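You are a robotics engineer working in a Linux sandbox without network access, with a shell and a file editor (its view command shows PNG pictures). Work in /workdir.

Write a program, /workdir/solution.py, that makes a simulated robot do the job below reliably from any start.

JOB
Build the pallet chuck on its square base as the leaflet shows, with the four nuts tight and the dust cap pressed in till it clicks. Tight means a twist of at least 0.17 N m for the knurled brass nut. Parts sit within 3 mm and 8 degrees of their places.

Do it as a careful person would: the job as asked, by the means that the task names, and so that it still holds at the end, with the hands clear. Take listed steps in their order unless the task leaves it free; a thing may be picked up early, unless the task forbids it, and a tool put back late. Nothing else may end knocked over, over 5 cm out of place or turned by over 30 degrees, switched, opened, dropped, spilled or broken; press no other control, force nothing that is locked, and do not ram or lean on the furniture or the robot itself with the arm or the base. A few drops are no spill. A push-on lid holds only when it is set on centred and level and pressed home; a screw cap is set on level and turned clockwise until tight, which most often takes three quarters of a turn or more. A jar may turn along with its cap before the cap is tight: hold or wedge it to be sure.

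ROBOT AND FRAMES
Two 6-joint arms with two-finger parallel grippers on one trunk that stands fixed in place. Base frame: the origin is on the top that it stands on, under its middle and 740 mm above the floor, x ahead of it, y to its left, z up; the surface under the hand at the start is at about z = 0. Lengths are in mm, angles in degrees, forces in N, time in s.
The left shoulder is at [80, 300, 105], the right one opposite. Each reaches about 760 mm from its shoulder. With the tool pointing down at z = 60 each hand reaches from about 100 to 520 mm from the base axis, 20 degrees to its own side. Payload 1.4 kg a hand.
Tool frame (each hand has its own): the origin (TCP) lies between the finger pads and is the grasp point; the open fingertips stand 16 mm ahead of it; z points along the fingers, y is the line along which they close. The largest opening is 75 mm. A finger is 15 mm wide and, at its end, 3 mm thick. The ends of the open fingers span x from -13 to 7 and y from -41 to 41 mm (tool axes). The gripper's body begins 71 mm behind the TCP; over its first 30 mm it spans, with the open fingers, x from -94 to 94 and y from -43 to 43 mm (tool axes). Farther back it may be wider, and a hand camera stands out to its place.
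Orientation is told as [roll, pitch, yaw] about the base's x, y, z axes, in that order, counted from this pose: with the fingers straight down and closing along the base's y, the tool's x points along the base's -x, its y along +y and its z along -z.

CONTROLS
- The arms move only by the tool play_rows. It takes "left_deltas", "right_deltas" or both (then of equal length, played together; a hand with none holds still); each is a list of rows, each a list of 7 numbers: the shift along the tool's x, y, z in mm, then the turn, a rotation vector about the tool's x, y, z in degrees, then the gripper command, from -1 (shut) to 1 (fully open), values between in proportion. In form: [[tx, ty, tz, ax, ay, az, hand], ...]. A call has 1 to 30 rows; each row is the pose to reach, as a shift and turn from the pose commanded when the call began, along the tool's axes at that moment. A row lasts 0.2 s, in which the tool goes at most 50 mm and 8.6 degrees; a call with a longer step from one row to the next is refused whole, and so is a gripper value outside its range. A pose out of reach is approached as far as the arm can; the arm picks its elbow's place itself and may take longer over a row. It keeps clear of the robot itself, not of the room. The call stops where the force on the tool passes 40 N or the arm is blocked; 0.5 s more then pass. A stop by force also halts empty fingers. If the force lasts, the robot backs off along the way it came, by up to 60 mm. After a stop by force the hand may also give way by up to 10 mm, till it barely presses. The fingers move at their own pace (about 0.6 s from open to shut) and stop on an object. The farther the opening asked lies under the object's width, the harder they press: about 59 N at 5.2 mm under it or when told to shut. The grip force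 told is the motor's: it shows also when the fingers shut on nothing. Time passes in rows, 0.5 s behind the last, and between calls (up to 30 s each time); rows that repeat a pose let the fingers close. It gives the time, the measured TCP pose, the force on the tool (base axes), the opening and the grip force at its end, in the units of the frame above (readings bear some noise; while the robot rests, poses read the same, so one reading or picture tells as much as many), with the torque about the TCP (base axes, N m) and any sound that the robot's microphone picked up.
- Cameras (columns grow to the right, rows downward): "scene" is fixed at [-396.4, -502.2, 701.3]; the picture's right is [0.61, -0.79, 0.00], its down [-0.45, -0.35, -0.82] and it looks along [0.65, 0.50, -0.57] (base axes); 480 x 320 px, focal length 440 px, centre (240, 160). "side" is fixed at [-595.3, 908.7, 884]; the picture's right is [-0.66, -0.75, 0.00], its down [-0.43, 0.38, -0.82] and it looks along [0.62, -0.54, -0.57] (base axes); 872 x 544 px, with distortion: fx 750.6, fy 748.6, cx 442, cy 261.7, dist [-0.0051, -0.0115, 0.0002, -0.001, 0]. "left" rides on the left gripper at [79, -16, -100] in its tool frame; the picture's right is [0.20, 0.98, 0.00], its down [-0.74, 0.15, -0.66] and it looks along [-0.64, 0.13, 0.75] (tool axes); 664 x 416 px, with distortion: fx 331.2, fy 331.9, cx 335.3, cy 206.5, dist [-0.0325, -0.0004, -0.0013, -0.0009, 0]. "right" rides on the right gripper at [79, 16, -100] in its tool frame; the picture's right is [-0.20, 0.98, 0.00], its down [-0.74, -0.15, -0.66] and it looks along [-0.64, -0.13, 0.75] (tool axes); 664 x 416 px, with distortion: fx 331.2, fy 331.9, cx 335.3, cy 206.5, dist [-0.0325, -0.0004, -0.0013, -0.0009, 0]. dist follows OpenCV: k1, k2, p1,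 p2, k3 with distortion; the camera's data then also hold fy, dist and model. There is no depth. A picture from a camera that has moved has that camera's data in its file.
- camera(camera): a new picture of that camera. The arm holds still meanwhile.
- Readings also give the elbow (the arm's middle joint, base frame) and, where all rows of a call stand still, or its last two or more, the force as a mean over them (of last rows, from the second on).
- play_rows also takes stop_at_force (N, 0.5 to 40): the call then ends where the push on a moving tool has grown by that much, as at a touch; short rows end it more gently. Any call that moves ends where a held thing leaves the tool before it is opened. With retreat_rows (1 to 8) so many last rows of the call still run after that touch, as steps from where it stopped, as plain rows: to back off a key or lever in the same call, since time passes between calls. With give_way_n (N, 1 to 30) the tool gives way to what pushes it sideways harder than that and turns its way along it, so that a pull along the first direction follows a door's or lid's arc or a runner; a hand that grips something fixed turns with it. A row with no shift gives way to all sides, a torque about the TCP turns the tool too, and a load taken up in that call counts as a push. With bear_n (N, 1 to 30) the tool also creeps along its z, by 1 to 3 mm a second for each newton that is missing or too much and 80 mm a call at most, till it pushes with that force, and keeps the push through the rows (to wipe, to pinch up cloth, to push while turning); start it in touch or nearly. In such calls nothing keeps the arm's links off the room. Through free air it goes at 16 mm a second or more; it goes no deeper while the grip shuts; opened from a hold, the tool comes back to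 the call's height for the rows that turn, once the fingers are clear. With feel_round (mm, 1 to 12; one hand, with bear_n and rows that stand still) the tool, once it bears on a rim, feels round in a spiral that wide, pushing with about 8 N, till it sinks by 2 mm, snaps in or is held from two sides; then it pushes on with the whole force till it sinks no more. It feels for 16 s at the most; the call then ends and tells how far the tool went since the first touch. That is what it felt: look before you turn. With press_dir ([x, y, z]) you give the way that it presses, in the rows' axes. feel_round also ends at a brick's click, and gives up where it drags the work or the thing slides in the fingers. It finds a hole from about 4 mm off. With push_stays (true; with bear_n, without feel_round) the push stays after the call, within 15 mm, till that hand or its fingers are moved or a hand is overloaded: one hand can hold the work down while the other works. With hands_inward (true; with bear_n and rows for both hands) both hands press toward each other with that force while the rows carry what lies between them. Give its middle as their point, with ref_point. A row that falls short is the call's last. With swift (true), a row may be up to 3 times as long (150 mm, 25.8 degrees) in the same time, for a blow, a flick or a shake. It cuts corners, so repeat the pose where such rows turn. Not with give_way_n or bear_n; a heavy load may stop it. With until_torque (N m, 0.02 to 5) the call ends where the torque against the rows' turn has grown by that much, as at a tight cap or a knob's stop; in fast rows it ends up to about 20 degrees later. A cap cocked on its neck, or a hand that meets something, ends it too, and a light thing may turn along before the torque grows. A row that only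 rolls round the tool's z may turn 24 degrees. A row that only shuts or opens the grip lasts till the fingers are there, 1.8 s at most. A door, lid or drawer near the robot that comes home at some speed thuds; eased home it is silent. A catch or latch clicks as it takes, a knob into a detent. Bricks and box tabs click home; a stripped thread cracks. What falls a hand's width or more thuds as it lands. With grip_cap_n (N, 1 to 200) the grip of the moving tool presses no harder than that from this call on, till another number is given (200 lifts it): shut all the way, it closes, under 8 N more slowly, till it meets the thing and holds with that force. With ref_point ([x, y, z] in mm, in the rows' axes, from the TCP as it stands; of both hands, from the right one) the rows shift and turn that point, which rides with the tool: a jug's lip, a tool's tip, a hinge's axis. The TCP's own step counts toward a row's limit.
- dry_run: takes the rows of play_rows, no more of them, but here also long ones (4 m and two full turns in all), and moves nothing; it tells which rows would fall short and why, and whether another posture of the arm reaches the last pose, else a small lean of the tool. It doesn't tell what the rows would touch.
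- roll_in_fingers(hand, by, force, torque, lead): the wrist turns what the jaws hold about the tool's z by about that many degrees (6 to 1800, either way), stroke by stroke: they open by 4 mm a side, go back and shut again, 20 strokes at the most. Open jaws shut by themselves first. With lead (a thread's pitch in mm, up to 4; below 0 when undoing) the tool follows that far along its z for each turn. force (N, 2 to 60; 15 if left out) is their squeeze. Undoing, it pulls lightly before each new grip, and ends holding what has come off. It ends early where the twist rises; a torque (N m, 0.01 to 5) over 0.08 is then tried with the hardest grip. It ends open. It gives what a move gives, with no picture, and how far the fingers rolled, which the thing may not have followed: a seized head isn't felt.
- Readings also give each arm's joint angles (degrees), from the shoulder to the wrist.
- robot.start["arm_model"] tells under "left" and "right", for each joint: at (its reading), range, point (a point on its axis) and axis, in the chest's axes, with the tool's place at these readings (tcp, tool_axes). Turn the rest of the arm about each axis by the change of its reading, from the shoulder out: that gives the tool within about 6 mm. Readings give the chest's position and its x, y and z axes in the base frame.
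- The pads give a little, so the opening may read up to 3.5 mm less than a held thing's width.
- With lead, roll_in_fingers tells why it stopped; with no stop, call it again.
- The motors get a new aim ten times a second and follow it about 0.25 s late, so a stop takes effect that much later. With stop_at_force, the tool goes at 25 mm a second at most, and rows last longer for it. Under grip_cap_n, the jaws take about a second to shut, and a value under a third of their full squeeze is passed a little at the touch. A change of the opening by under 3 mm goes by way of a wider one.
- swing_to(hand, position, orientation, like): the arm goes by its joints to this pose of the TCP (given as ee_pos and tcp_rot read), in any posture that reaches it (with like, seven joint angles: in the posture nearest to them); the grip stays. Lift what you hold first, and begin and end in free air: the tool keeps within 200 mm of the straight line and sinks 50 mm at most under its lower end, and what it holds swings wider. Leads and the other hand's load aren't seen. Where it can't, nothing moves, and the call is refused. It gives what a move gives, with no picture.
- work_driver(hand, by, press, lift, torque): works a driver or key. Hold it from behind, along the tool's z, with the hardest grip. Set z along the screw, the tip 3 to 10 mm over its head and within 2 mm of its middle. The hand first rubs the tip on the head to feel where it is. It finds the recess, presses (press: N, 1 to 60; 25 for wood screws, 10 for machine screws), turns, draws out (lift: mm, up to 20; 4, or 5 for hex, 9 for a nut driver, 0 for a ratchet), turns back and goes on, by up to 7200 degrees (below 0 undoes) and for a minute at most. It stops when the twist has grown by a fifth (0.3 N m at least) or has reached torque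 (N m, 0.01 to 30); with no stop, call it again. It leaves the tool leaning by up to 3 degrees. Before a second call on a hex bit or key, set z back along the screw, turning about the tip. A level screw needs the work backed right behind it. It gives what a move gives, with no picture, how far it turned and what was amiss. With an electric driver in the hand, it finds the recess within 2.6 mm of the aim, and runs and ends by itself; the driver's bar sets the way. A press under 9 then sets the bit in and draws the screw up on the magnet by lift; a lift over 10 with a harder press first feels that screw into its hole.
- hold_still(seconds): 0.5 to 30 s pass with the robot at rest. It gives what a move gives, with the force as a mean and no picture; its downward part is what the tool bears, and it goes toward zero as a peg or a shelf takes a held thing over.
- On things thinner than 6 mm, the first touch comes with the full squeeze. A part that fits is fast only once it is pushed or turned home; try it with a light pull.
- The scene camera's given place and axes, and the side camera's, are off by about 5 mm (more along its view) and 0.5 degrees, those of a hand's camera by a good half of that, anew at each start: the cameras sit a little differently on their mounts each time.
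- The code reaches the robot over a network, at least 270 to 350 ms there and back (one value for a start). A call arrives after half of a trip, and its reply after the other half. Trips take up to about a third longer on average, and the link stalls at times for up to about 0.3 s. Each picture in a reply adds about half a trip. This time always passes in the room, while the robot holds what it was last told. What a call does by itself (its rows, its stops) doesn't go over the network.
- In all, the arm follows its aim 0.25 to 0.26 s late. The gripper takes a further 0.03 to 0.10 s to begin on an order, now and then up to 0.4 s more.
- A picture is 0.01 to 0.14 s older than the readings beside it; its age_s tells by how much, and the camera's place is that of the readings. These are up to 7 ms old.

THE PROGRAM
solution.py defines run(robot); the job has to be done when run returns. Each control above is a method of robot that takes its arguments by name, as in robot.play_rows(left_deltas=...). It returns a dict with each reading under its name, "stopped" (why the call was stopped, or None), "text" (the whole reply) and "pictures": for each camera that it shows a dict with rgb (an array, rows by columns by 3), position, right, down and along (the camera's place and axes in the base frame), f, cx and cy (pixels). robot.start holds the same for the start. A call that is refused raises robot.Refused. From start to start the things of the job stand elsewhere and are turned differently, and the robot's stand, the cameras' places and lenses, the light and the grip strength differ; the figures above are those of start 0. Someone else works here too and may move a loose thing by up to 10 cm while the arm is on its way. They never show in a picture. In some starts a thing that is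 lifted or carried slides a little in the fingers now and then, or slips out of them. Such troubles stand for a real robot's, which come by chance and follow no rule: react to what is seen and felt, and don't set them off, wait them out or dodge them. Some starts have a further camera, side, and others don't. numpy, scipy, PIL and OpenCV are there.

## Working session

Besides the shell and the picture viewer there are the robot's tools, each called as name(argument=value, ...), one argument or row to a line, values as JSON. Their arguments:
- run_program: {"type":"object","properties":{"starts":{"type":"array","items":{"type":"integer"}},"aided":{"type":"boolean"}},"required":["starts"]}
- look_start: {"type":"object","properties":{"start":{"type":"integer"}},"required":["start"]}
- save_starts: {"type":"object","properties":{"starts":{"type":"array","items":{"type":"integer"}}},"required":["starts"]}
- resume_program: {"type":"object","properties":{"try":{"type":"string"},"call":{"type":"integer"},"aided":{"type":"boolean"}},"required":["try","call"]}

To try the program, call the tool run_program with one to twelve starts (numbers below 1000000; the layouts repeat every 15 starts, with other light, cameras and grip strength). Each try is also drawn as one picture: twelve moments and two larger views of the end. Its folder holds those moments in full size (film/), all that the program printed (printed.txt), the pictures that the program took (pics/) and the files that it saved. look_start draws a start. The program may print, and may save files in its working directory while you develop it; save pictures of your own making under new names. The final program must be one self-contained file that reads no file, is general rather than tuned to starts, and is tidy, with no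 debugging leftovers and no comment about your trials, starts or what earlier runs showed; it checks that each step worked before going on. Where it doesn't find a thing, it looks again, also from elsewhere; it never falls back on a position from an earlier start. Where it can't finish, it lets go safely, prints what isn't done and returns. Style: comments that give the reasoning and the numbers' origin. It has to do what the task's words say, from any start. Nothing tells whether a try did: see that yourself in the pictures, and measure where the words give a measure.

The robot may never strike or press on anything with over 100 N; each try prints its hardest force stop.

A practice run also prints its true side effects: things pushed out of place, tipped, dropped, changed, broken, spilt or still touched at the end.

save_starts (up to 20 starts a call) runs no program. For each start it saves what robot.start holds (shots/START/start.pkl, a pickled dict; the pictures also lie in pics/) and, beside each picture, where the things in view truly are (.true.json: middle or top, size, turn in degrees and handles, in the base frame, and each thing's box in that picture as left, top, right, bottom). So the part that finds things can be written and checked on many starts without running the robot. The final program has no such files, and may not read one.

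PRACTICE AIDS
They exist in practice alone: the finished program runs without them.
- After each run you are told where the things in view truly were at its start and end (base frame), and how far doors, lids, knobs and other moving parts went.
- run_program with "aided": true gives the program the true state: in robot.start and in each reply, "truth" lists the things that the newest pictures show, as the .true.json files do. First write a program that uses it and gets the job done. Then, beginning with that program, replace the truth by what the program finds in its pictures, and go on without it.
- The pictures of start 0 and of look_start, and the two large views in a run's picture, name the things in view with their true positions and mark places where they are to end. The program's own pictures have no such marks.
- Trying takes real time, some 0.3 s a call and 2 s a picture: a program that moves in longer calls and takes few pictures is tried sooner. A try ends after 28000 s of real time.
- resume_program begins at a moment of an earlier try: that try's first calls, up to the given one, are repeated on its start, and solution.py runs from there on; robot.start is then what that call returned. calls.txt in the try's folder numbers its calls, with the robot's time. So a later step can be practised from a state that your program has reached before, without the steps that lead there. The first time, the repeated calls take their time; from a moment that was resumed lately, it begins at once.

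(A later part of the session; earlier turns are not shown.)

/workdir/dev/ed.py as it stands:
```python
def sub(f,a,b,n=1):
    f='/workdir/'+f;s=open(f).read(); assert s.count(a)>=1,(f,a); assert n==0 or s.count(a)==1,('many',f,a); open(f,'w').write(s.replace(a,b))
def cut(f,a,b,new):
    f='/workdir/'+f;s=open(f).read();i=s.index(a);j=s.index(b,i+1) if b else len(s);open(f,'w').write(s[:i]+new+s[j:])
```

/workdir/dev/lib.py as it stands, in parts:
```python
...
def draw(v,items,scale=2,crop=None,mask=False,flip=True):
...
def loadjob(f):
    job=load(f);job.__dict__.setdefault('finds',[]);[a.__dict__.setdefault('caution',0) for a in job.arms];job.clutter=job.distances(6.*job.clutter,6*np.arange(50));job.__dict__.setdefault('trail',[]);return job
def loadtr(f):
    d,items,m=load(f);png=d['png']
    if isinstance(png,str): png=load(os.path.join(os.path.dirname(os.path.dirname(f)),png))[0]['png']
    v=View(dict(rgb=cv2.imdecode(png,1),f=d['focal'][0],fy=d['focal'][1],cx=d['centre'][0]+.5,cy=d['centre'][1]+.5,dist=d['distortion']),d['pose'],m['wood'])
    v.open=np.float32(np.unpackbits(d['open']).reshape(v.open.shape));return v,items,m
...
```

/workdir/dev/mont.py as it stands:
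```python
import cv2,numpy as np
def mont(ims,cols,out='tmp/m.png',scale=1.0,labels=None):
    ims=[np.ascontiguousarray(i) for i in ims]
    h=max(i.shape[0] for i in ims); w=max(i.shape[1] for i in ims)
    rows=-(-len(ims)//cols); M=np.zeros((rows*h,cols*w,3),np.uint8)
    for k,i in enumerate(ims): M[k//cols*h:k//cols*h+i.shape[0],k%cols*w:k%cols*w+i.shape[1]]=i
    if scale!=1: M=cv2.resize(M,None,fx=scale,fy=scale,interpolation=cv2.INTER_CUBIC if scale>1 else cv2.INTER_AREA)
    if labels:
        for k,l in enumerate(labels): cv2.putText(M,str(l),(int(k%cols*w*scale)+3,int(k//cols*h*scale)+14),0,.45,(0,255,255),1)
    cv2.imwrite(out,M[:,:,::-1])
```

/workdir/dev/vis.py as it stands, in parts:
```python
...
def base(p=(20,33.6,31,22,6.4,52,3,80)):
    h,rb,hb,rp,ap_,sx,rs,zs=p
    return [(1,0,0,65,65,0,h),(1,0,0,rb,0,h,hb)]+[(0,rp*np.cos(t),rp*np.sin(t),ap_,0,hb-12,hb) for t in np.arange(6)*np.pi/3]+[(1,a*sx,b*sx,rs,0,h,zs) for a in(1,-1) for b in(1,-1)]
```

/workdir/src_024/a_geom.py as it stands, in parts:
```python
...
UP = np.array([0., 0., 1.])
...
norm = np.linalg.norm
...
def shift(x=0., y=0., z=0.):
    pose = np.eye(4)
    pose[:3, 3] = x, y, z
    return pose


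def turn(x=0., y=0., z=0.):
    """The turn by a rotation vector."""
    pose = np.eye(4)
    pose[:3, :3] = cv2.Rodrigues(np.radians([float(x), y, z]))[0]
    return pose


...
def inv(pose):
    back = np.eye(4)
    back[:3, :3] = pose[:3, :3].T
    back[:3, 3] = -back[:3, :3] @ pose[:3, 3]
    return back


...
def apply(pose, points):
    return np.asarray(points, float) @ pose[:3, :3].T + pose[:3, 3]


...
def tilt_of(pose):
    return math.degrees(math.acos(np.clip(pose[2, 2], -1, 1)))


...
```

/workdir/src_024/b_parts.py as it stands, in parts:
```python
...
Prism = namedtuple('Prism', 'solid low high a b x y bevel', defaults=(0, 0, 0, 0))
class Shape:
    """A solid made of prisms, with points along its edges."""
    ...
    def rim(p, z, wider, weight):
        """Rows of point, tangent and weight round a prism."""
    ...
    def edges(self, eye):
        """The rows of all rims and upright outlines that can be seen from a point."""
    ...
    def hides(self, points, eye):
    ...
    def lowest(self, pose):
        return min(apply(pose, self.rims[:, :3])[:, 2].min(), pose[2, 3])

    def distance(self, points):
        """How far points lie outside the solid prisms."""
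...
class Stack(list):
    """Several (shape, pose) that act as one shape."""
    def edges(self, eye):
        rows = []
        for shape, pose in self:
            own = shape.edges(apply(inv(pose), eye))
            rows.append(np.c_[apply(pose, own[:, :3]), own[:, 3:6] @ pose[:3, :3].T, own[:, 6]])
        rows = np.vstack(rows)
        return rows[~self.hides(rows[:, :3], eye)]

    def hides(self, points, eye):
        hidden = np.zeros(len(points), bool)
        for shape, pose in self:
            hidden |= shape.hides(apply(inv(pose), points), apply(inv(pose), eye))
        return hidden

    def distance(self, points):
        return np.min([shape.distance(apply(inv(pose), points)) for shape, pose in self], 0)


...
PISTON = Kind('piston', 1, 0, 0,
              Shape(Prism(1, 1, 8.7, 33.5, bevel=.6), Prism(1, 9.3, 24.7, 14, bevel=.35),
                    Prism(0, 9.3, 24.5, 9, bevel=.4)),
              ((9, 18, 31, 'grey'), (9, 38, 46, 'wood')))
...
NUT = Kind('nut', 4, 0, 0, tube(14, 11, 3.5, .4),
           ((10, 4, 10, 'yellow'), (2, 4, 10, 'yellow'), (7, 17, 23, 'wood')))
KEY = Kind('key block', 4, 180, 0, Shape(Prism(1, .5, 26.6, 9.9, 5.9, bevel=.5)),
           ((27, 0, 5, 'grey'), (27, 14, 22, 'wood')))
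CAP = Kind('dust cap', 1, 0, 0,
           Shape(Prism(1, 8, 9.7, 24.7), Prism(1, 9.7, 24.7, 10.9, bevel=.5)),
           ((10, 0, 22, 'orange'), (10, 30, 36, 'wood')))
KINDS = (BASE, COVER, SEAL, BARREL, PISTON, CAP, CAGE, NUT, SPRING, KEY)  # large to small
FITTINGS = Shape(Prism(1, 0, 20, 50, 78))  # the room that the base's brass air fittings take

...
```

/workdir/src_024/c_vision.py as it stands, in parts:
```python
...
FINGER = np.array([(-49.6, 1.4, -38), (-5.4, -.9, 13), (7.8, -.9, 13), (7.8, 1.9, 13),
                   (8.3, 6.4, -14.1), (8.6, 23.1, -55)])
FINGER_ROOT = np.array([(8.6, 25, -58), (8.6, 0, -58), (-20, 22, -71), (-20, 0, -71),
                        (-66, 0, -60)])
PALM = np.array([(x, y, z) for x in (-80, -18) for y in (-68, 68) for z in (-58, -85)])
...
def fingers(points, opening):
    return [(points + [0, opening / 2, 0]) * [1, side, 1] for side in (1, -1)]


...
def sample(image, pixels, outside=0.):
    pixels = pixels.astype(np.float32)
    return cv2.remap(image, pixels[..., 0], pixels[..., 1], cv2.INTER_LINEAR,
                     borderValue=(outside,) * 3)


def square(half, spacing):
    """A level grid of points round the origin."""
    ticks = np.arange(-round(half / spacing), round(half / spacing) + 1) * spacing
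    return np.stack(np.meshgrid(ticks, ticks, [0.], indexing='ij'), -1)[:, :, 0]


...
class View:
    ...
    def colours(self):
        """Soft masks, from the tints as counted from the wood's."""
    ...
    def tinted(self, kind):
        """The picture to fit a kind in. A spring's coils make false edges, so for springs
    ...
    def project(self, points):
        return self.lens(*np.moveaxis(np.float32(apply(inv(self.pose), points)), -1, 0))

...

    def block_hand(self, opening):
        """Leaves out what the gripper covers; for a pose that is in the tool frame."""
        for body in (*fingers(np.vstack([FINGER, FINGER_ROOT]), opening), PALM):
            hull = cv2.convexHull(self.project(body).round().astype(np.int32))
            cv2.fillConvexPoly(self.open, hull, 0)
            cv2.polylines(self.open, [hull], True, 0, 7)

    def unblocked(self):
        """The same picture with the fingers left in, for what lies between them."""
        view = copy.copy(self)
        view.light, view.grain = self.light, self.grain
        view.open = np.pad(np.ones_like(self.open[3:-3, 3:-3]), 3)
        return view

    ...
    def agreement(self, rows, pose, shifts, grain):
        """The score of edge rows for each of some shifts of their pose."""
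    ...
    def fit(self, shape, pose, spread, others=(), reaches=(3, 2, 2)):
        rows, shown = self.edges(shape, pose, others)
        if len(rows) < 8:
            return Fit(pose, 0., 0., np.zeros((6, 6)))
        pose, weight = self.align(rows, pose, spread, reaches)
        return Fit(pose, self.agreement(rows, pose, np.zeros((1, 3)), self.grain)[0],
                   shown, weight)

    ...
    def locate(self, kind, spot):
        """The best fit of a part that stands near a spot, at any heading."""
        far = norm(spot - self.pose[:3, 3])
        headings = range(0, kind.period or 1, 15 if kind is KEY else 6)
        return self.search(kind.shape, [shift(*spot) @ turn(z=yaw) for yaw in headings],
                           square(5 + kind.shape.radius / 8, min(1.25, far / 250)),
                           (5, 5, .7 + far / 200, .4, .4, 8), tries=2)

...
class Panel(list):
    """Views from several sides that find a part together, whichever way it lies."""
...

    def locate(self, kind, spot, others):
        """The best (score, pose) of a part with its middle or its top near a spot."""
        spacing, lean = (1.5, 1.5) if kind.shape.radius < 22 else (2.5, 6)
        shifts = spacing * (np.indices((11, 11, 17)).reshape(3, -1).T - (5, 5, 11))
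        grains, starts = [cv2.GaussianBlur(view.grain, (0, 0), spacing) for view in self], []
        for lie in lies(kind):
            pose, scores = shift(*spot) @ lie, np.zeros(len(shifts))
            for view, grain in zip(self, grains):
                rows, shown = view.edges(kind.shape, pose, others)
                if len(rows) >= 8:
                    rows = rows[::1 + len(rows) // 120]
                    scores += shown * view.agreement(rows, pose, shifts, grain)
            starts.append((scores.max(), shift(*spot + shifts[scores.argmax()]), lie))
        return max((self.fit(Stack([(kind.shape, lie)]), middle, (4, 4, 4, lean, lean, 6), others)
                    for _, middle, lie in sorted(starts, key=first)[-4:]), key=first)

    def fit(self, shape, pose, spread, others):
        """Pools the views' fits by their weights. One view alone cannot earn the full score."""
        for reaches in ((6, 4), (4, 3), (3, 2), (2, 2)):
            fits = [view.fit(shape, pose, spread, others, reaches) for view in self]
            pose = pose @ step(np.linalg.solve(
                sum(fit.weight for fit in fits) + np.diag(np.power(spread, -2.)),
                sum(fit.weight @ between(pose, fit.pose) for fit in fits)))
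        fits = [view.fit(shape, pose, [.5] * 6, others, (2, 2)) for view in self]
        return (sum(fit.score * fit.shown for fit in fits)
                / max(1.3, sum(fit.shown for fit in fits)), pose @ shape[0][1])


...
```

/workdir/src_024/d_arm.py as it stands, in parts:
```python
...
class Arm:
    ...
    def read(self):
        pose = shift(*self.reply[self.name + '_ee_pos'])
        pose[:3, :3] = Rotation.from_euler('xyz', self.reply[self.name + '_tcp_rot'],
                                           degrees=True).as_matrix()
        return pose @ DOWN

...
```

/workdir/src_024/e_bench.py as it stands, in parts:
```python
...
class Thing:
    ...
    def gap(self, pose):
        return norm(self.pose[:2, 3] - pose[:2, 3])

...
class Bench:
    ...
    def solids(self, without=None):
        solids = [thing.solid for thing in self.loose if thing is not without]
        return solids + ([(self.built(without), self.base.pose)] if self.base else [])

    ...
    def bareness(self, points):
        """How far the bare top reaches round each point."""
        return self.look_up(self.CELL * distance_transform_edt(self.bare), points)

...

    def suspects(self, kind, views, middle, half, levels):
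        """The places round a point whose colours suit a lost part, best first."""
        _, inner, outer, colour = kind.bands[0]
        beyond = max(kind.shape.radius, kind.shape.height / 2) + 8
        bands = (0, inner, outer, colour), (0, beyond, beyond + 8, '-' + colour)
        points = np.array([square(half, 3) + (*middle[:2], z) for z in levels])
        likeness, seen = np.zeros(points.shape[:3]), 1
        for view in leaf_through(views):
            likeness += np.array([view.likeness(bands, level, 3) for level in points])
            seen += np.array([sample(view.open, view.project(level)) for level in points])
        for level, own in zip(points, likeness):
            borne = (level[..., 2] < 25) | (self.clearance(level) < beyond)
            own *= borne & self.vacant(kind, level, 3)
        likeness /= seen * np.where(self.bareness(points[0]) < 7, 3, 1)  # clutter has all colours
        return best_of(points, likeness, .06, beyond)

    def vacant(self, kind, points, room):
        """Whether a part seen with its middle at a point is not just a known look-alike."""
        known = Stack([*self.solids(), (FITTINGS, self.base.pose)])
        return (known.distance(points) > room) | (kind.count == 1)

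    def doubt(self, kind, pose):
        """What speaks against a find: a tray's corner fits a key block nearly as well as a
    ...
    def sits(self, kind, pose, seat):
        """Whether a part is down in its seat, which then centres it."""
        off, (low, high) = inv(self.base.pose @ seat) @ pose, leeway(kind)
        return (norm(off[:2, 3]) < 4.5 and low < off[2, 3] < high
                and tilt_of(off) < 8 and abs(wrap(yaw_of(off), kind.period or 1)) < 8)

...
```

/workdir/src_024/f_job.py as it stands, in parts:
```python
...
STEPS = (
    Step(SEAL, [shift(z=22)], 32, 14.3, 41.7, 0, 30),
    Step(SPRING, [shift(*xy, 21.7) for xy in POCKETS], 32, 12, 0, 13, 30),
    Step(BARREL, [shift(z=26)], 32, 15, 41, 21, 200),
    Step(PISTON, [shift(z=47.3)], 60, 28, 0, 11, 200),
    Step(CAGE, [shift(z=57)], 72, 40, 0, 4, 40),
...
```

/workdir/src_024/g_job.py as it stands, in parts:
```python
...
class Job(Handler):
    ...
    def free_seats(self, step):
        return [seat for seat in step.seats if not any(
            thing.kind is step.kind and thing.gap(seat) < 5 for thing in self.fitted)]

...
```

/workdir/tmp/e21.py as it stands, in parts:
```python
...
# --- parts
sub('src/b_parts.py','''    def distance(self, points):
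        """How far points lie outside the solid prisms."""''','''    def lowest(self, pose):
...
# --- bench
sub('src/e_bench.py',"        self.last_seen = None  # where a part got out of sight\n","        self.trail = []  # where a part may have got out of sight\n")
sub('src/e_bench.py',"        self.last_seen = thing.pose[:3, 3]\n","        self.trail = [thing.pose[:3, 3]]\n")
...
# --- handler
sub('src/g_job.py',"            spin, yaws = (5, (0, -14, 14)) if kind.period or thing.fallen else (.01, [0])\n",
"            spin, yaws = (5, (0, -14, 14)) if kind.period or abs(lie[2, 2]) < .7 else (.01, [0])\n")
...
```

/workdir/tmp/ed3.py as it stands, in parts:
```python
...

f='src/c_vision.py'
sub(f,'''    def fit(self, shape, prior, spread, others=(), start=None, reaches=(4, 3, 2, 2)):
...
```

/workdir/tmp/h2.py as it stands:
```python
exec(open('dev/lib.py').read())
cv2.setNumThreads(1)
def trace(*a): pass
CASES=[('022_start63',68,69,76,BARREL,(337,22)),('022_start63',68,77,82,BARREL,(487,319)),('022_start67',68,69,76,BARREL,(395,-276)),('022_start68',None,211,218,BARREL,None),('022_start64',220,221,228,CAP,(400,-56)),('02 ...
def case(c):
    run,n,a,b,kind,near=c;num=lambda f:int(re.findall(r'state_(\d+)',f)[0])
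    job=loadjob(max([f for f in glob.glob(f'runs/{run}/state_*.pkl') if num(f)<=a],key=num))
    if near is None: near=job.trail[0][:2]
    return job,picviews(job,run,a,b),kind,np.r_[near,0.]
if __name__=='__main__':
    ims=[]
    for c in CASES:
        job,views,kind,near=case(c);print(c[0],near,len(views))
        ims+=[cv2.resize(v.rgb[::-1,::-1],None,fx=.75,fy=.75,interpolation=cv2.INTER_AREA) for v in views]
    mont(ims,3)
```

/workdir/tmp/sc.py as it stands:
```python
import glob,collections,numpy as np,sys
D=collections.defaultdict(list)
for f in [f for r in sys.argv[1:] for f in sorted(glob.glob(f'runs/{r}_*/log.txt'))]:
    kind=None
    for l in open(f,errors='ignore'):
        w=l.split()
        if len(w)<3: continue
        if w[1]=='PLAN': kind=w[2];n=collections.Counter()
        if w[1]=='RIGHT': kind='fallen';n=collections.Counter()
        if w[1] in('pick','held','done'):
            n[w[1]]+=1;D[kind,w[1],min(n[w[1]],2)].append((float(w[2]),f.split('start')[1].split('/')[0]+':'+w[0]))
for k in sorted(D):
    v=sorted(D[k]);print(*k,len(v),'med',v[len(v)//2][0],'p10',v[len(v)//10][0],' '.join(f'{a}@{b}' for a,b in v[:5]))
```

View /workdir/tmp/m.png

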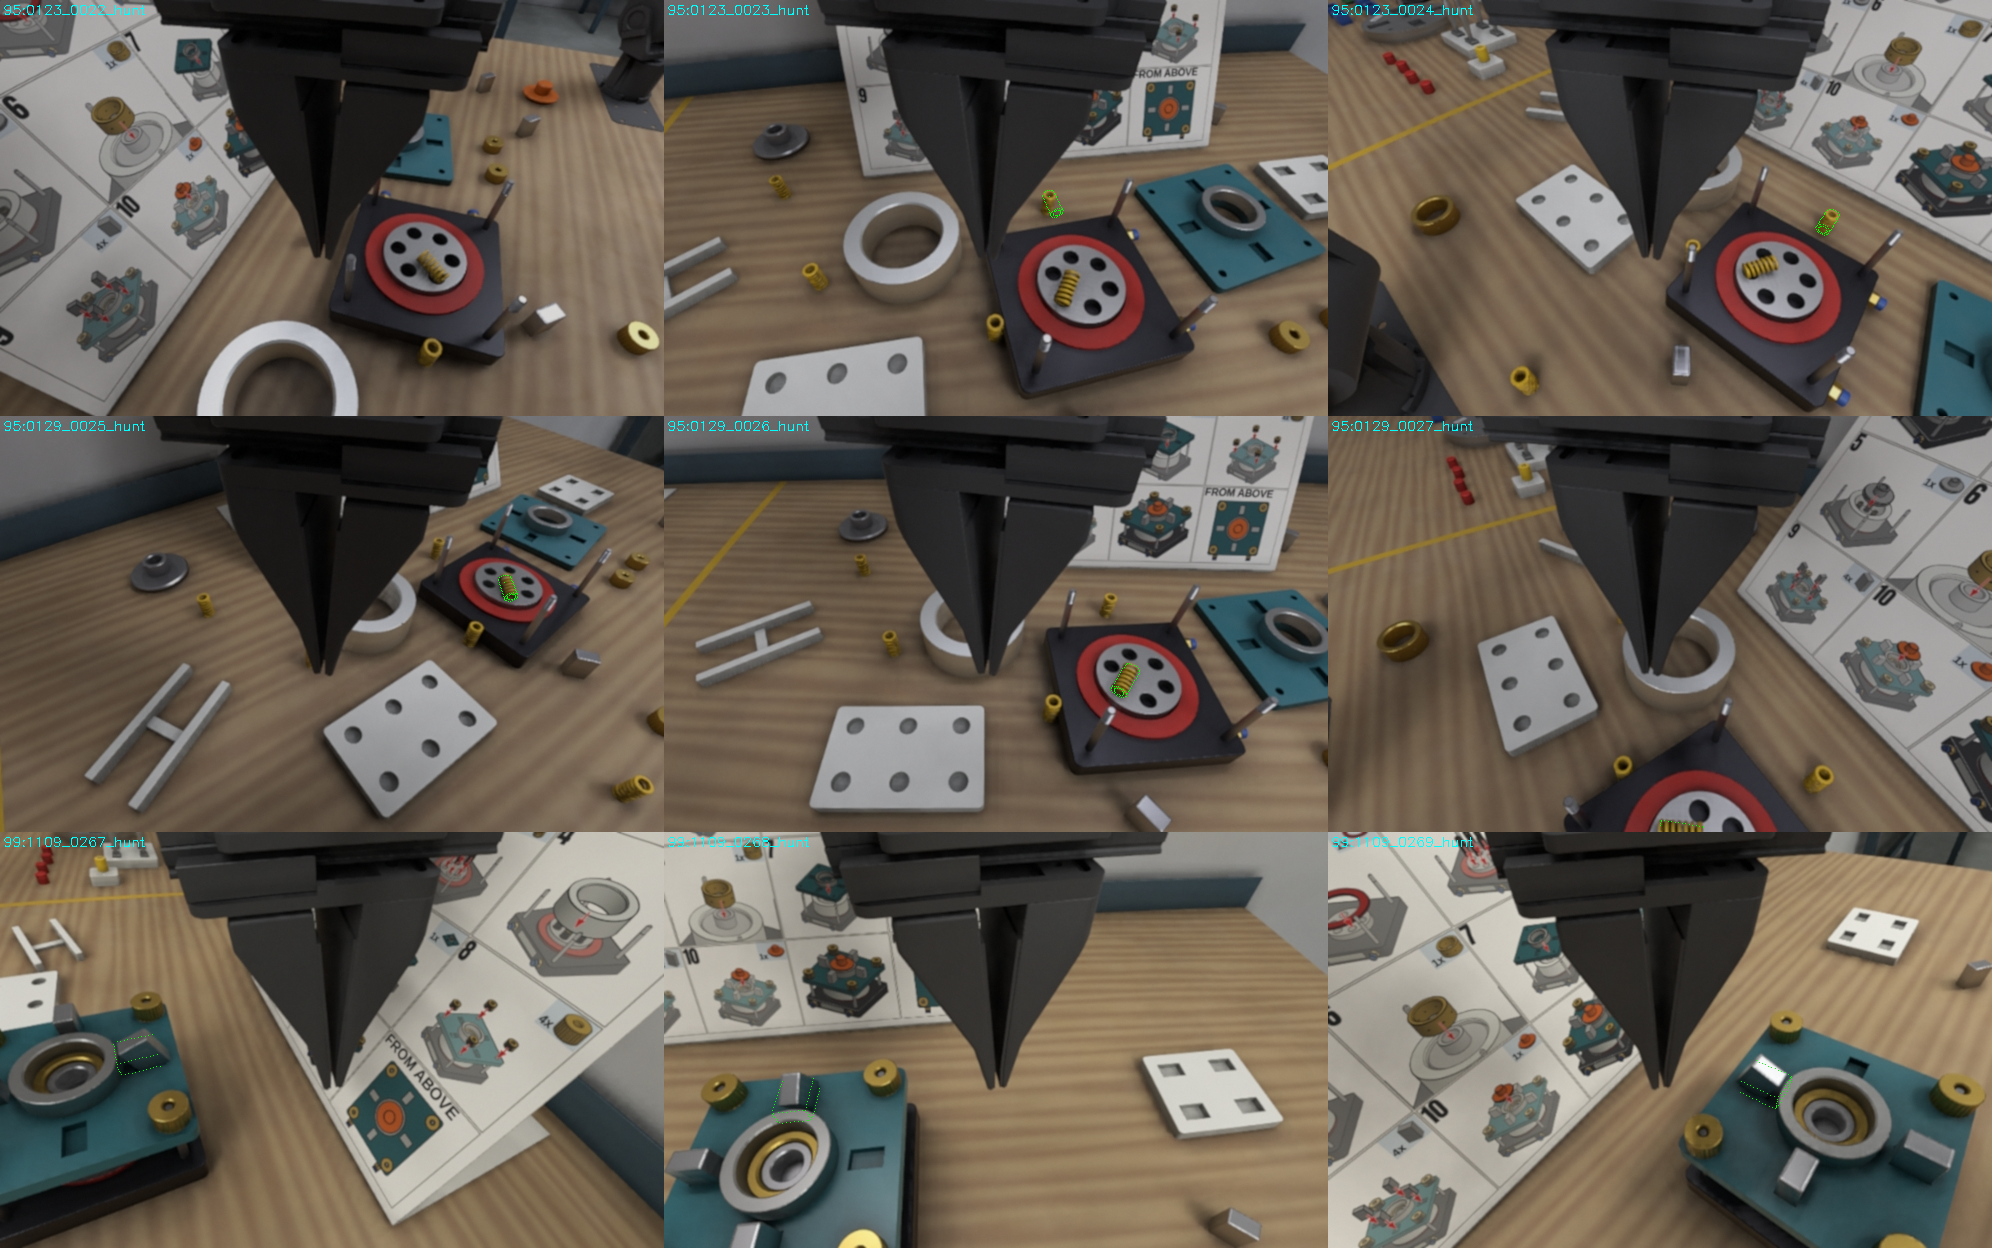

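```bash
cd /workdir && export OMP_NUM_THREADS=1 OPENBLAS_NUM_THREADS=1 && cat tmp/h4.py; for r in 015 016 017 018 019 020 021 022 023 025; do echo $r $(cat runs/${r}_*/log.txt 2>/dev/null | grep -a " hunt" | uniq | wc -l) $(cat runs/${r}_*/log.txt 2>/dev/null | grep -a -c FOUND); done; python tmp/sc.py 023 025 | grep -E "pick" | cut -c1-130; python - <<'E'
exec(open('/workdir/dev/lib.py').read())
job=loadjob('runs/025_start95/state_75.pkl')
ims=[]
for f in sorted(glob.glob('runs/025_start95/tr/0123*hunt*'))[1:]:
    v,_,_=loadtr(f)
    sh=Shape(*(Prism(1,5,18,6.5,6.5,x,y) for x in (-32,32) for y in (-71.5,71.5)))
    ims.append(draw(v,[(sh,job.base.pose)],3,800))
cv2.imwrite('tmp/m.png',np.hstack(ims)[...,::-1])
E
```

```text
exec(open('tmp/h2.py').read().split("if __name__")[0])
def one(c):
    global say
    c=CASES[c]
    o=[c[0]]
    def say(*a): o.append(' '.join(str(np.round(x,2)) if not isinstance(x,(str,bool)) else str(x) for x in a))
    job,views,kind,near=case(c);t0=time.time();job.circle=lambda *a:views
    pose=job.hunt(kind,near,[s for s in STEPS if s.kind is kind][0].seats);o.append(time.time()-t0)
    if pose is not None:
        job.loose.append(Thing(kind,pose));st=[s for s in STEPS if s.kind is kind][0]
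        p=job.righting(job.loose[-1],(0,180)) if job.loose[-1].fallen else job.route(st,job.loose[-1:],st.seats,True)[0];say('q',p.arm.reach(pose@p.take))
    print(*o,sep='\n')
    return [draw(v,[(kind.shape,pose if pose is not None else shift(*near))],1,300) for v in views]
if __name__=='__main__':
    from multiprocessing import Pool
    mont(sum(Pool(2).map(one,[int(i) for i in sys.argv[1:]],1),[]),3)
015 0 0
016 0 0
017 0 13
018 0 0
019 48 46
020 38 11
021 0 0
022 73 56
023 10 8
025 69 24
ball pick 1 20 med 0.63 p10 0.54 0.5@79:385 0.51@89:321 0.54@100:287 0.56@88:293 0.57@90:277
ball pick 2 20 med 0.63 p10 0.54 0.54@79:387 0.54@89:323 0.54@90:279 0.55@100:290 0.55@88:296
barrel pick 1 27 med 0.88 p10 0.84 0.01@80:265 0.05@93:238 0.84@78:247 0.85@100:228 0.85@93:247
barrel pick 2 25 med 0.86 p10 0.81 0.75@78:249 0.81@100:230 0.81@90:231 0.82@79:329 0.82@80:276
cover pick 1 25 med 0.83 p10 0.8 0.78@98:341 0.8@75:353 0.8@77:353 0.8@83:426 0.8@99:353
cover pick 2 25 med 0.82 p10 0.8 0.77@98:343 0.78@83:428 0.8@77:355 0.8@79:416 0.8@89:351
dust pick 1 21 med 0.72 p10 0.69 0.65@87:882 0.69@100:1071 0.69@82:1151 0.69@88:953 0.71@76:1152
dust pick 2 21 med 0.72 p10 0.66 0.63@100:1073 0.63@87:885 0.66@89:1191 0.69@81:899 0.69@96:914
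fallen pick 1 31 med 0.65 p10 0.38 0.0@95:306 0.29@99:1149 0.36@94:432 0.38@96:186 0.43@77:924
fallen pick 2 29 med 0.63 p10 0.4 0.34@94:409 0.38@77:926 0.4@94:356 0.43@96:188 0.44@94:447
key pick 1 93 med 0.54 p10 0.42 0.33@77:854 0.33@79:1019 0.36@90:885 0.37@89:1063 0.38@98:810
key pick 2 93 med 0.52 p10 0.38 0.27@77:857 0.31@89:1065 0.32@80:823 0.32@89:1160 0.35@87:843
nut pick 1 89 med 0.64 p10 0.55 -0.02@81:356 0.15@77:460 0.47@88:433 0.48@93:351 0.51@99:451
nut pick 2 87 med 0.64 p10 0.57 0.39@88:435 0.5@93:353 0.51@98:424 0.54@88:364 0.55@83:520
piston pick 1 22 med 0.58 p10 0.51 0.45@90:252 0.5@98:290 0.51@100:260 0.54@77:293 0.54@87:251
piston pick 2 22 med 0.57 p10 0.52 0.49@87:253 0.51@98:292 0.52@77:295 0.52@88:265 0.53@83:375
seal pick 1 27 med 0.8 p10 0.77 0.75@89:56 0.76@91:56 0.77@83:56 0.77@95:56 0.77@98:56
seal pick 2 27 med 0.79 p10 0.75 0.73@89:58 0.75@100:58 0.75@98:58 0.76@76:58 0.76@88:58
spring pick 1 149 med 0.83 p10 0.77 0.51@99:216 0.69@81:106 0.69@96:133 0.7@97:264 0.74@82:216
spring pick 2 149 med 0.73 p10 0.61 0.42@99:219 0.47@97:205 0.53@82:162 0.56@89:171 0.56@96:135
```

View /workdir/tmp/m.png

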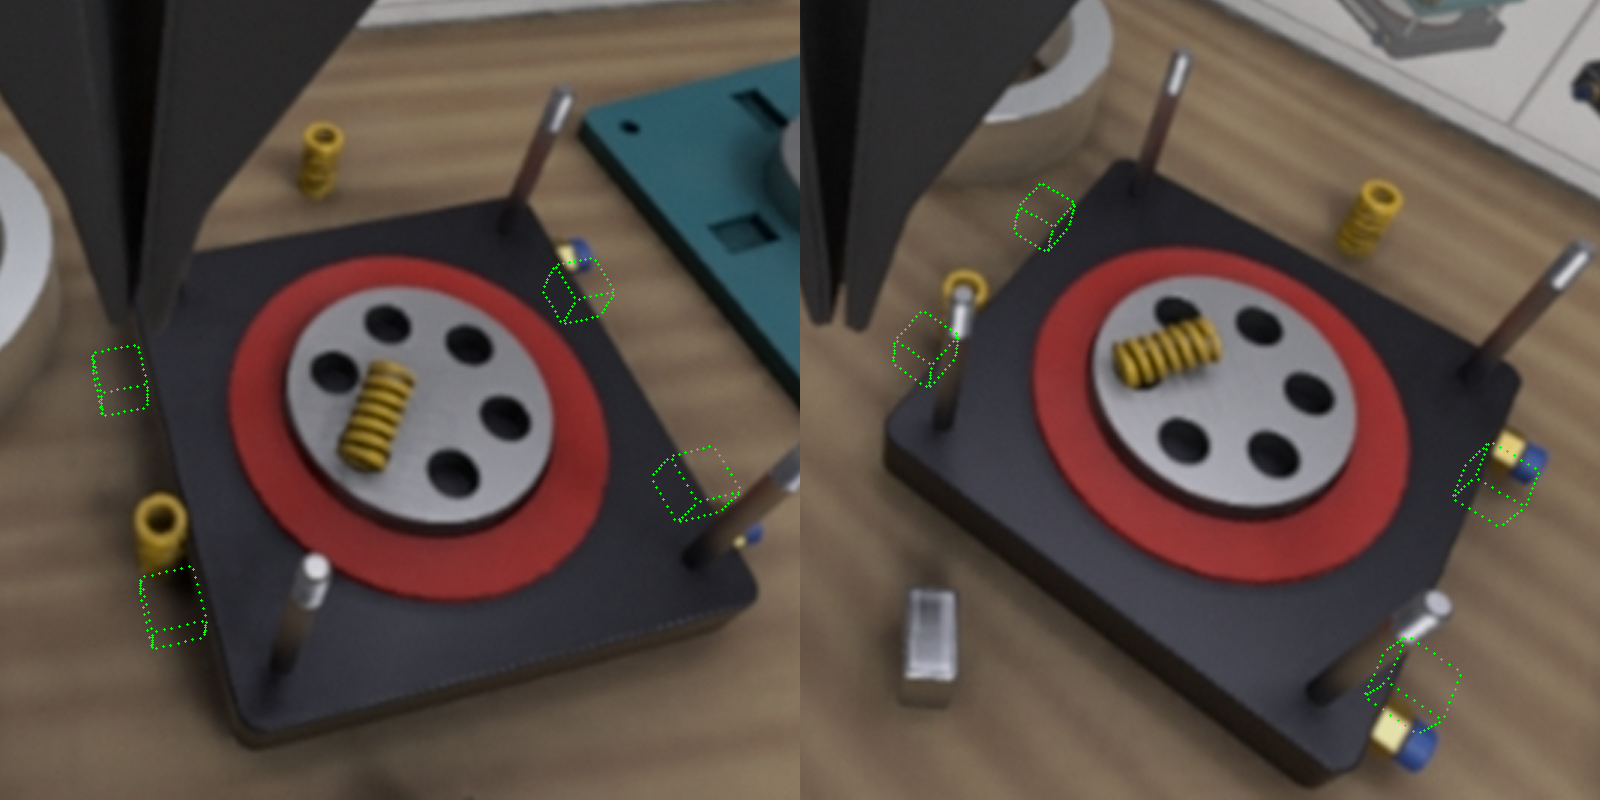

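```bash
cd /workdir && export OMP_NUM_THREADS=1 OPENBLAS_NUM_THREADS=1 && cat dev/ed.py && python - <<'E'
import glob,re
for r in ('019','020','022','023','025'):
  for f in sorted(glob.glob(f'runs/{r}_*/log.txt')):
    o=[];kind=None;last=None
    for l in open(f,errors='ignore'):
        w=l.split()
        if len(w)<2: continue
        if w[1]=='PLAN': kind=w[2]
        if w[1]=='hunt' and w[0]!=last: o.append(f'{kind[:4]}{w[0]}');last=w[0]
        if w[1]=='FOUND':
            v=re.findall(r'\[(.*)\]',l)[0].split();o[-1]+=f'(z{float(v[2]):.0f},t{float(w[-1]):.0f})'
        if w[1]=='TROUBLE' and ('not where' in l or 'missed' in l) and o: o[-1]+='!'
    if o: print(f[5:-8],len(glob.glob(f[:-7]+'state*')),*o[:12])
E
```

```text
def sub(f,a,b,n=1):
    f='/workdir/'+f;s=open(f).read(); assert s.count(a)>=1,(f,a); assert n==0 or s.count(a)==1,('many',f,a); open(f,'w').write(s.replace(a,b))
def cut(f,a,b,new):
    f='/workdir/'+f;s=open(f).read();i=s.index(a);j=s.index(b,i+1) if b else len(s);open(f,'w').write(s[:i]+new+s[j:])
019_start15 4 key81(z5,t90) key107(z-1,t2) nut133(z0,t1) nut139(z-0,t1) spri166(z6,t90) spri191(z0,t1)
019_start16 4 spri78(z6,t89) spri126(z-0,t1) key152(z6,t90) key178(z-0,t1) nut202(z-0,t1) nut208(z0,t1)
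019_start17 4 spri80(z7,t92) spri108(z0,t0) key138(z-0,t0) key144 nut172(z13,t100) nut200(z0,t0)
019_start18 4 nut79 spri105(z5,t92) spri168(z6,t90) key194(z5,t89) key219(z0,t1)
019_start19 4 key79(z4,t90) key106(z0,t2) nut130(z0,t1) nut136(z-0,t1) spri161(z-1,t1) spri167(z-1,t1)
019_start21 4 key80(z6,t90)! key89(z7,t91) key119(z-0,t1) nut148(z0,t0) nut154(z0,t0) spri179(z7,t92) spri205(z-1,t0)
019_start26 4 nut82(z-1,t1) nut88(z-1,t1) spri114(z5,t91) spri172(z7,t91) key197(z9,t88) key227(z-0,t1)
019_start29 4 spri79(z6,t91) spri105(z1,t1) key129(z0,t1) key135(z-0,t1) nut159(z13,t89) nut185(z-0,t2)
020_start45 30 nut393(z-0,t1)
020_start46 33 pist371(z-0,t1)
020_start47 38 nut421(z-0,t1)
020_start48 34 cove320(z1,t0)
020_start51 16 nut445 nut512(z11,t88) nut565 nut609 nut615 nut621 nut627 nut671 nut677 nut683 nut690 nut734
020_start53 31 pist314(z-0,t1) pist349(z48,t3)
020_start54 16 nut511(z0,t1) nut587(z-0,t0) nut619 nut663 nut669 nut676 nut683 nut728 nut734 nut740 nut747 nut792
020_start56 31 pist349(z46,t1)! ball359(z-0,t1)
022_start60 10 seal75(z0,t0) pist115 pist121(z33,t1) cove166(z-0,t0)! barr197(z-0,t0) barr220 barr226(z-0,t0) dust269(z-2,t1)
022_start61 10 cove78(z2,t0) seal117(z9,t10)! dust146(z-0,t1) dust167(z3,t0) pist209(z2,t1) pist231(z1,t1) barr273(z0,t0)
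022_start62 10 dust76(z-0,t1) ball124(z13,t2) pist163 pist169(z0,t1) barr211(z0,t0) cove259(z16,t14)
022_start63 9 barr76 barr82 seal104(z5,t7) cove146(z9,t7)! cove155(z1,t0) ball232(z-1,t1)
022_start64 7 pist141(z-2,t2) cove187(z0,t0) dust228 dust234
022_start65 10 dust79 dust85(z-1,t1) barr128(z27,t8) pist172(z0,t1) cove211(z12,t10) seal252(z11,t1) seal275 seal281(z10,t11)
022_start66 8 pist79(z-1,t1) seal121(z8,t9) dust165(z-4,t2) cove208(z14,t10)
022_start67 10 barr76 barr82 dust106(z-2,t1) cove145(z-0,t0)! cove154(z-0,t0) seal192(z7,t9) pist235(z-0,t1)
022_start68 10 dust77(z1,t3) seal120 seal126(z20,t25) ball172 ball178(z-1,t0) barr218 barr224 cove247(z0,t0)
022_start70 10 pist75(z0,t3) seal114(z-0,t0) ball155(z21,t89) dust235(z-2,t1) cove278(z0,t0)
022_start72 10 ball75(z-1,t1) dust115(z-1,t1) cove161(z17,t13) barr199(z0,t0) seal239(z25,t15)
022_start73 7 ball90(z-0,t1)! ball99(z-1,t3) cove149(z0,t0) dust192 dust198
023_start76 34 key1103(z0,t1)
023_start77 30 nut467(z0,t1) key816 key823 key922(z6,t90)
023_start80 30 barr272(z0,t0)
023_start81 31 nut363(z1,t1)
023_start83 31 spri194(z-1,t1) nut515(z11,t88) nut567(z-1,t0)
025_start100 39 nut381(z-0,t1) key981 key987(z-0,t0)
025_start101 10 seal90(z27,t7) pist338(z63,t178)! pist407(z61,t177)
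025_start91 35 spri183(z8,t91) spri253(z6,t89) spri295(z5,t89)
025_start92 9 seal76 seal82(z12,t1) barr303 barr309 barr353 barr359 barr365 barr371 barr415 barr422 barr428 barr435
025_start93 31 barr245(z-1,t1) nut418(z76,t3) dust812(z-0,t1)
025_start94 10 pist351(z60,t174)
025_start95 7 spri96 spri102 spri123 spri129 spri135(z28,t91)! spri313 spri357 spri363 spri371 spri378 spri423 spri429
025_start96 31 spri180(z38,t90) key909(z64,t1)
025_start97 34 seal90(z29,t9) spri285(z37,t91) barr378(z-1,t0) key974(z-0,t1)
025_start98 31 barr259(z-0,t1) nut394(z-0,t1) nut494(z85,t1)
025_start99 52 key1109 key1115 key1121(z11,t89)! key1156 key1200 key1245 key1251 key1258 key1264 key1309 key1316 key1321
```

```bash
cd /workdir && export OMP_NUM_THREADS=1 OPENBLAS_NUM_THREADS=1 && cat > tmp/e1.py <<'E'
exec(open('/workdir/dev/ed.py').read())
B,C,E_,G='src/b_parts.py','src/c_vision.py','src/e_bench.py','src/g_job.py'
cut(B,'FITTINGS = ',None,'''# The base's two brass air fittings, on either of the sides that can have them.
FITTINGS = [Shape(Prism(1, 5, 17, 5, 8, x, y)) for x in (45, -45) for y in (72, -72)]


def small(kind):
    """Whether a part is about as high as it is wide, and so can lie on its side."""
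    return kind.shape.radius < 22


def leeway(kind):
    """How far under and over its seat a part may show once it is put there. Views differ by
    3 mm. A nut may slide down its stud, the cap is yet to be pressed home, and the barrel's
    rim is easily taken for the piston's."""
    return -9 if kind is NUT else -3, 7 if kind is CAP else 5 if kind is PISTON else 3


def tilts(kind):
    """The tilts at which a part comes to rest on the bare top. Overturned, the cap leans on
    its knob and its rim."""
    return (0, 90, 180) if small(kind) else (0, 133) if kind is CAP else (0,)


def lies(kind, leaning=False):
    """The ways in which a dropped part may show, as poses about its middle: a small one
    upright or on a side, or else leaning; a flat one level, with an edge on something, or
    overturned."""
    poses = [turn(z=yaw) for yaw in range(0, kind.period or 1, 15)]
    if not small(kind):
        poses += [turn(z=way) @ turn(y=tilt) @ turn(z=-way) @ pose
                  for tilt in (9, 19, 30, *tilts(kind)[1:])
                  for way in range(0, 360, 20 if tilt > 90 else 45) for pose in poses]
    elif leaning:
        poses = [turn(z=way) @ turn(y=tilt) @ face for tilt in (18, 36, 54, 72)
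                 for way in range(0, 360, 24) for face in poses[::6]]
    else:
        poses += [turn(z=way) @ turn(y=90) @ face for way in range(0, 180, 15)
                  for face in poses[::6]]
    return [pose @ shift(*-kind.shape.middle) for pose in poses]
''')
cut(C,'    def block_hand(','    def unblocked','''    def block(self, corners):
        """Leaves out what a convex body covers."""
        if apply(inv(self.pose), corners)[:, 2].min() > 0:
            hull = cv2.convexHull(self.project(corners).round().astype(np.int32))
            cv2.fillConvexPoly(self.open, hull, 0)
            cv2.polylines(self.open, [hull], True, 0, 7)

    def block_hand(self, opening):
        """Leaves out what the gripper covers; for a pose that is in the tool frame."""
        for body in (*fingers(np.vstack([FINGER, FINGER_ROOT]), opening), PALM):
            self.block(body)

''')
cut(C,'    def locate(self, kind, spot, others)','    def fit(self, shape, pose, spread, others):','''    def locate(self, kind, spot, others, leaning=False):
        """The best (score, pose) of a part with its middle or its top near a spot."""
        spacing, lean = (1.5, 6 if leaning else 1.5) if small(kind) else (2.5, 6)
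        shifts = spacing * (np.indices((11, 11, 17)).reshape(3, -1).T - (5, 5, 11))
        grains, starts = [cv2.GaussianBlur(view.grain, (0, 0), spacing) for view in self], []
        for lie in lies(kind, leaning):
            pose, scores = shift(*spot) @ lie, np.zeros(len(shifts))
            for view, grain in zip(self, grains):
                rows, shown = view.edges(kind.shape, pose, others)
                if len(rows) >= 8:
                    rows = rows[::1 + len(rows) // 120]
                    scores += shown * view.agreement(rows, pose, shifts, grain)
            starts.append((scores.max(), shift(*spot + shifts[scores.argmax()]), lie))
        return max((self.fit(Stack([(kind.shape, lie)]), middle, (4, 4, 4, lean, lean, 6), others)
                    for _, middle, lie in sorted(starts, key=first)[-4:]), key=first)

    def colouring(self, kind, pose, others):
        """The share of a part's body that shows in its colour."""
        z, inner, outer, colour = kind.bands[0]
        points = np.array([apply(pose @ turn(z=yaw), ((inner + outer) / 2, 0, z * share))
                           for yaw in range(0, 360, 30) for share in (.3, .5, .7, .9)])
        seen, matched = 1., 0.
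        for view in self:
            pixels = view.project(points[None])
            shown = sample(view.open, pixels) * ~Stack(others).hides(points, view.pose[:3, 3])
            seen += shown.sum()
            matched += (shown * sample(view.colours[colour], pixels)).sum()
        return matched / seen

''')
sub(E_,"known = Stack([*self.solids(), (FITTINGS, self.base.pose)])","known = Stack(self.solids() + [(shape, self.base.pose) for shape in FITTINGS])")
sub(E_,"    def suspects(self","""    def masked(self, kind, views):
        \"\"\"The views without the known things that could be taken for a small lost part.\"\"\"
        views, base = list(views), self.base.pose
        known = ([thing.solid for thing in self.loose if small(thing.kind)]
                 + [(kind.shape, base @ thing.pose) for thing in self.fitted if thing.kind is kind]
                 + [(shape, base) for shape in FITTINGS if kind is not KEY])
        for view, (shape, pose) in product(views, known if small(kind) else []):
            view.block(apply(pose, shape.rims[:, :3]))
        return views

    def suspects(self""")
E
python tmp/e1.py; cat > tmp/hr.py <<'E'
exec(open('/workdir/dev/lib.py').read())
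cv2.setNumThreads(1)
def case(run,call):
    d=f'/workdir/runs/{run}';n=max(n for n in [int(re.findall(r'state_(\d+)',f)[0]) for f in glob.glob(d+'/state*')] if n<call)
    job=loadjob(f'{d}/state_{n}.pkl');kind=None;found=None
    for l in open(d+'/log.txt',errors='ignore'):
        w=l.split()
        if len(w)<3 or not w[0].isdigit(): continue
        if w[1]=='FOUND' and int(w[0])==call: found=np.array([float(x) for x in re.findall(r'\[(.*)\]',l)[0].split()])
        if int(w[0])>=call: continue
        if w[1]=='PLAN':
            kind=[k for k in KINDS if k.name.startswith(w[2])][0]
            if int(w[0])>=n:
                p=[float(x) for x in re.findall(r'\[(.*?)\]',l)[0].split()]
                job.loose=[t for t in job.loose if not(t.kind is kind and norm(t.pose[:2,3]-p[:2])<8)]
    if kind.count==1: job.loose=[t for t in job.loose if t.kind is not kind]
    views=[]
    for f in sorted(glob.glob(f'{d}/tr/{call:04d}*hunt*')):
        v=loadtr(f)[0];v.shot=type('S',(),dict(pose=staticmethod(lambda p=v.pose:p)));views.append(v)
    # where the views were aimed
    P=square(400,10).reshape(-1,3)+np.mean([v.pose[:3,3] for v in views],0)*[1,1,0]
    sc=sum(cv2.blur(sample(v.open,v.project(P.reshape(81,81,3))),(13,13)).ravel()-norm(P-v.pose[:3,3],axis=1)/600 for v in views)
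    st=[s for s in STEPS if s.kind is kind][0]
    return job,views,kind,P[sc.argmax()],job.free_seats(st),found
if __name__=='__main__':
  for a in sys.argv[1:]:
    r,s,c=a.split(':');t0=time.time()
    job,views,kind,near,seats,found=case(f'0{r}_start{s}',int(c));views=job.masked(kind,views);others=job.solids()
    spots=[apply(job.base.pose@seat,kind.shape.middle) for seat in seats if job.base.gap(shift(*near))<150]
    spots+=islice(job.suspects(kind,views,near,150,range(6,95,8)),8);panel=Panel(v.tinted(kind) for v in views);o=[];R=[]
    for spot in spots: R.append((*panel.locate(kind,spot,others),spot,''))
    R=[(*x,panel.colouring(kind,x[1],others)) for x in R];t1=time.time()
    for x in sorted([x for x in R if job.base.gap(x[1])<100],key=lambda x:-x[0]*min(1,2*x[4]))[:1]:
        sc,pose=panel.locate(kind,apply(x[1],kind.shape.middle)+4*UP,others,True);R.append((sc,pose,x[2],'L',panel.colouring(kind,pose,others)))
    seen=[]
    for sc,pose,spot,tag,fill in sorted(R,key=lambda x:-x[0]):
        m=apply(pose,kind.shape.middle);low=kind.shape.lowest(pose)
        if sc<.3 or any(norm(m-x)<3 for x in seen) and not tag: continue
        seen.append(m);sup=Stack(others).distance(np.array([[*m[:2],low]]))[0]
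        o.append(f"   {'*' if found is not None and norm(found-m)<17 else ' '}{tag or ' '} s{sc:.2f} f{fill:.2f} d{job.doubt(kind,pose):.2f} low{low:.0f} sup{sup:.0f} bare{job.bareness(m[None])[0]:.0f} t{tilt_of(pose):.0f} {m.round().astype(int)} {'SITS' if any(job.sits(kind,pose,x) for x in seats) else ''}")
    print(a,kind.name,len(spots),f'{t1-t0:.1f}s+{time.time()-t1:.1f}');print(*o[:5],sep='\n',flush=True)
E
time python tmp/hr.py 25:95:96 25:95:123 25:95:135 25:95:378 25:99:1109 25:99:1121 25:99:1200 25:96:180 25:96:909 25:97:285 25:98:494 25:93:418
```

```text
25:95:96 spring 14 8.8s+1.6
    L s0.69 f0.94 d0.00 low-1 sup4 bare59 t8 [299 205  12] 
25:95:123 spring 14 8.6s+1.9
      s0.70 f0.99 d0.00 low-2 sup5 bare58 t3 [300 206  11] 
    L s0.70 f0.99 d0.00 low-2 sup5 bare58 t3 [300 206  11] 
      s0.40 f0.98 d1.00 low28 sup-4 bare95 t94 [312 150  35] 
      s0.31 f0.93 d1.00 low16 sup-6 bare93 t1 [317 146  28] 
25:95:135 spring 2 1.4s+0.0
      s0.40 f0.98 d0.30 low44 sup53 bare12 t0 [269 252  57] 
      s0.32 f0.97 d0.30 low59 sup70 bare0 t1 [261 269  72] 
25:95:378 spring 10 6.3s+1.4
    L s0.71 f0.96 d0.00 low-1 sup7 bare58 t6 [299 206  12] 
      s0.57 f0.91 d1.00 low30 sup-2 bare90 t89 [318 143  37] 
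      s0.32 f0.49 d0.30 low25 sup15 bare50 t1 [309 215  37] 
25:99:1109 key block 10 10.5s+3.7
    L s0.72 f0.50 d0.20 low64 sup-4 bare130 t23 [ 386 -155   79] 
      s0.58 f0.00 d1.00 low50 sup-6 bare168 t90 [ 341 -199   60] 
      s0.40 f0.51 d0.20 low70 sup0 bare133 t86 [ 383 -157   81] 
      s0.37 f0.98 d0.30 low79 sup17 bare46 t91 [326 -74  88] 
25:99:1121 key block 8 8.9s+0.0
      s0.47 f0.99 d0.20 low24 sup65 bare1 t89 [ 359 -462   34] 
   *  s0.44 f0.49 d0.00 low1 sup55 bare9 t89 [ 351 -455   12] 
      s0.37 f0.61 d0.20 low46 sup43 bare10 t91 [ 358 -428   52] 
25:99:1200 key block 9 10.1s+2.7
      s0.49 f0.87 d0.30 low41 sup15 bare115 t89 [ 278 -151   47] 
      s0.47 f0.00 d1.00 low4 sup-2 bare180 t90 [ 292 -216   14] 
      s0.45 f0.67 d0.20 low69 sup0 bare133 t90 [ 383 -157   80] 
      s0.41 f0.78 d0.20 low69 sup-0 bare131 t80 [ 385 -156   81] 
      s0.35 f0.06 d0.20 low72 sup3 bare131 t90 [ 305 -167   78] 
25:96:180 spring 8 5.2s+1.6
   *L s0.73 f0.99 d0.20 low32 sup-1 bare81 t90 [249  72  38] 
      s0.31 f0.00 d1.00 low30 sup-2 bare91 t90 [239  75  36] 
25:96:909 key block 9 9.8s+3.3
   *  s0.53 f0.72 d0.20 low64 sup-4 bare76 t1 [305 105  77] SITS
      s0.52 f0.00 d1.00 low6 sup-4 bare82 t92 [196 138  16] 
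      s0.50 f0.74 d1.00 low74 sup-3 bare76 t91 [252 134  80] 
   *L s0.46 f0.73 d0.20 low61 sup-2 bare74 t5 [309 104  75] 
   *  s0.45 f0.72 d0.20 low70 sup0 bare76 t91 [309 105  80] 
25:97:285 spring 9 5.8s+2.6
   *L s0.73 f0.99 d0.20 low31 sup-1 bare78 t92 [ 433 -233   38] 
      s0.54 f0.78 d1.00 low23 sup-2 bare79 t88 [ 437 -231   30] 
      s0.33 f0.30 d0.20 low43 sup11 bare87 t89 [ 432 -224   49] 
25:98:494 nut 9 5.3s+2.1
   *L s0.81 f0.80 d0.20 low85 sup-0 bare133 t1 [364  45  92] 
      s0.60 f0.00 d1.00 low50 sup4 bare97 t92 [431   9  61] 
      s0.34 f0.32 d1.00 low63 sup-6 bare115 t94 [369  71  75] 
      s0.33 f0.33 d1.00 low66 sup-9 bare117 t92 [370  68  77] 
25:93:418 nut 10 5.9s+2.0
   *L s0.86 f0.99 d1.00 low76 sup-2 bare60 t3 [215   3  83] SITS
      s0.41 f0.00 d1.00 low61 sup-5 bare109 t91 [266 -49  72] 
real	1m50.007s
user	1m43.295s
sys	0m0.246s
```

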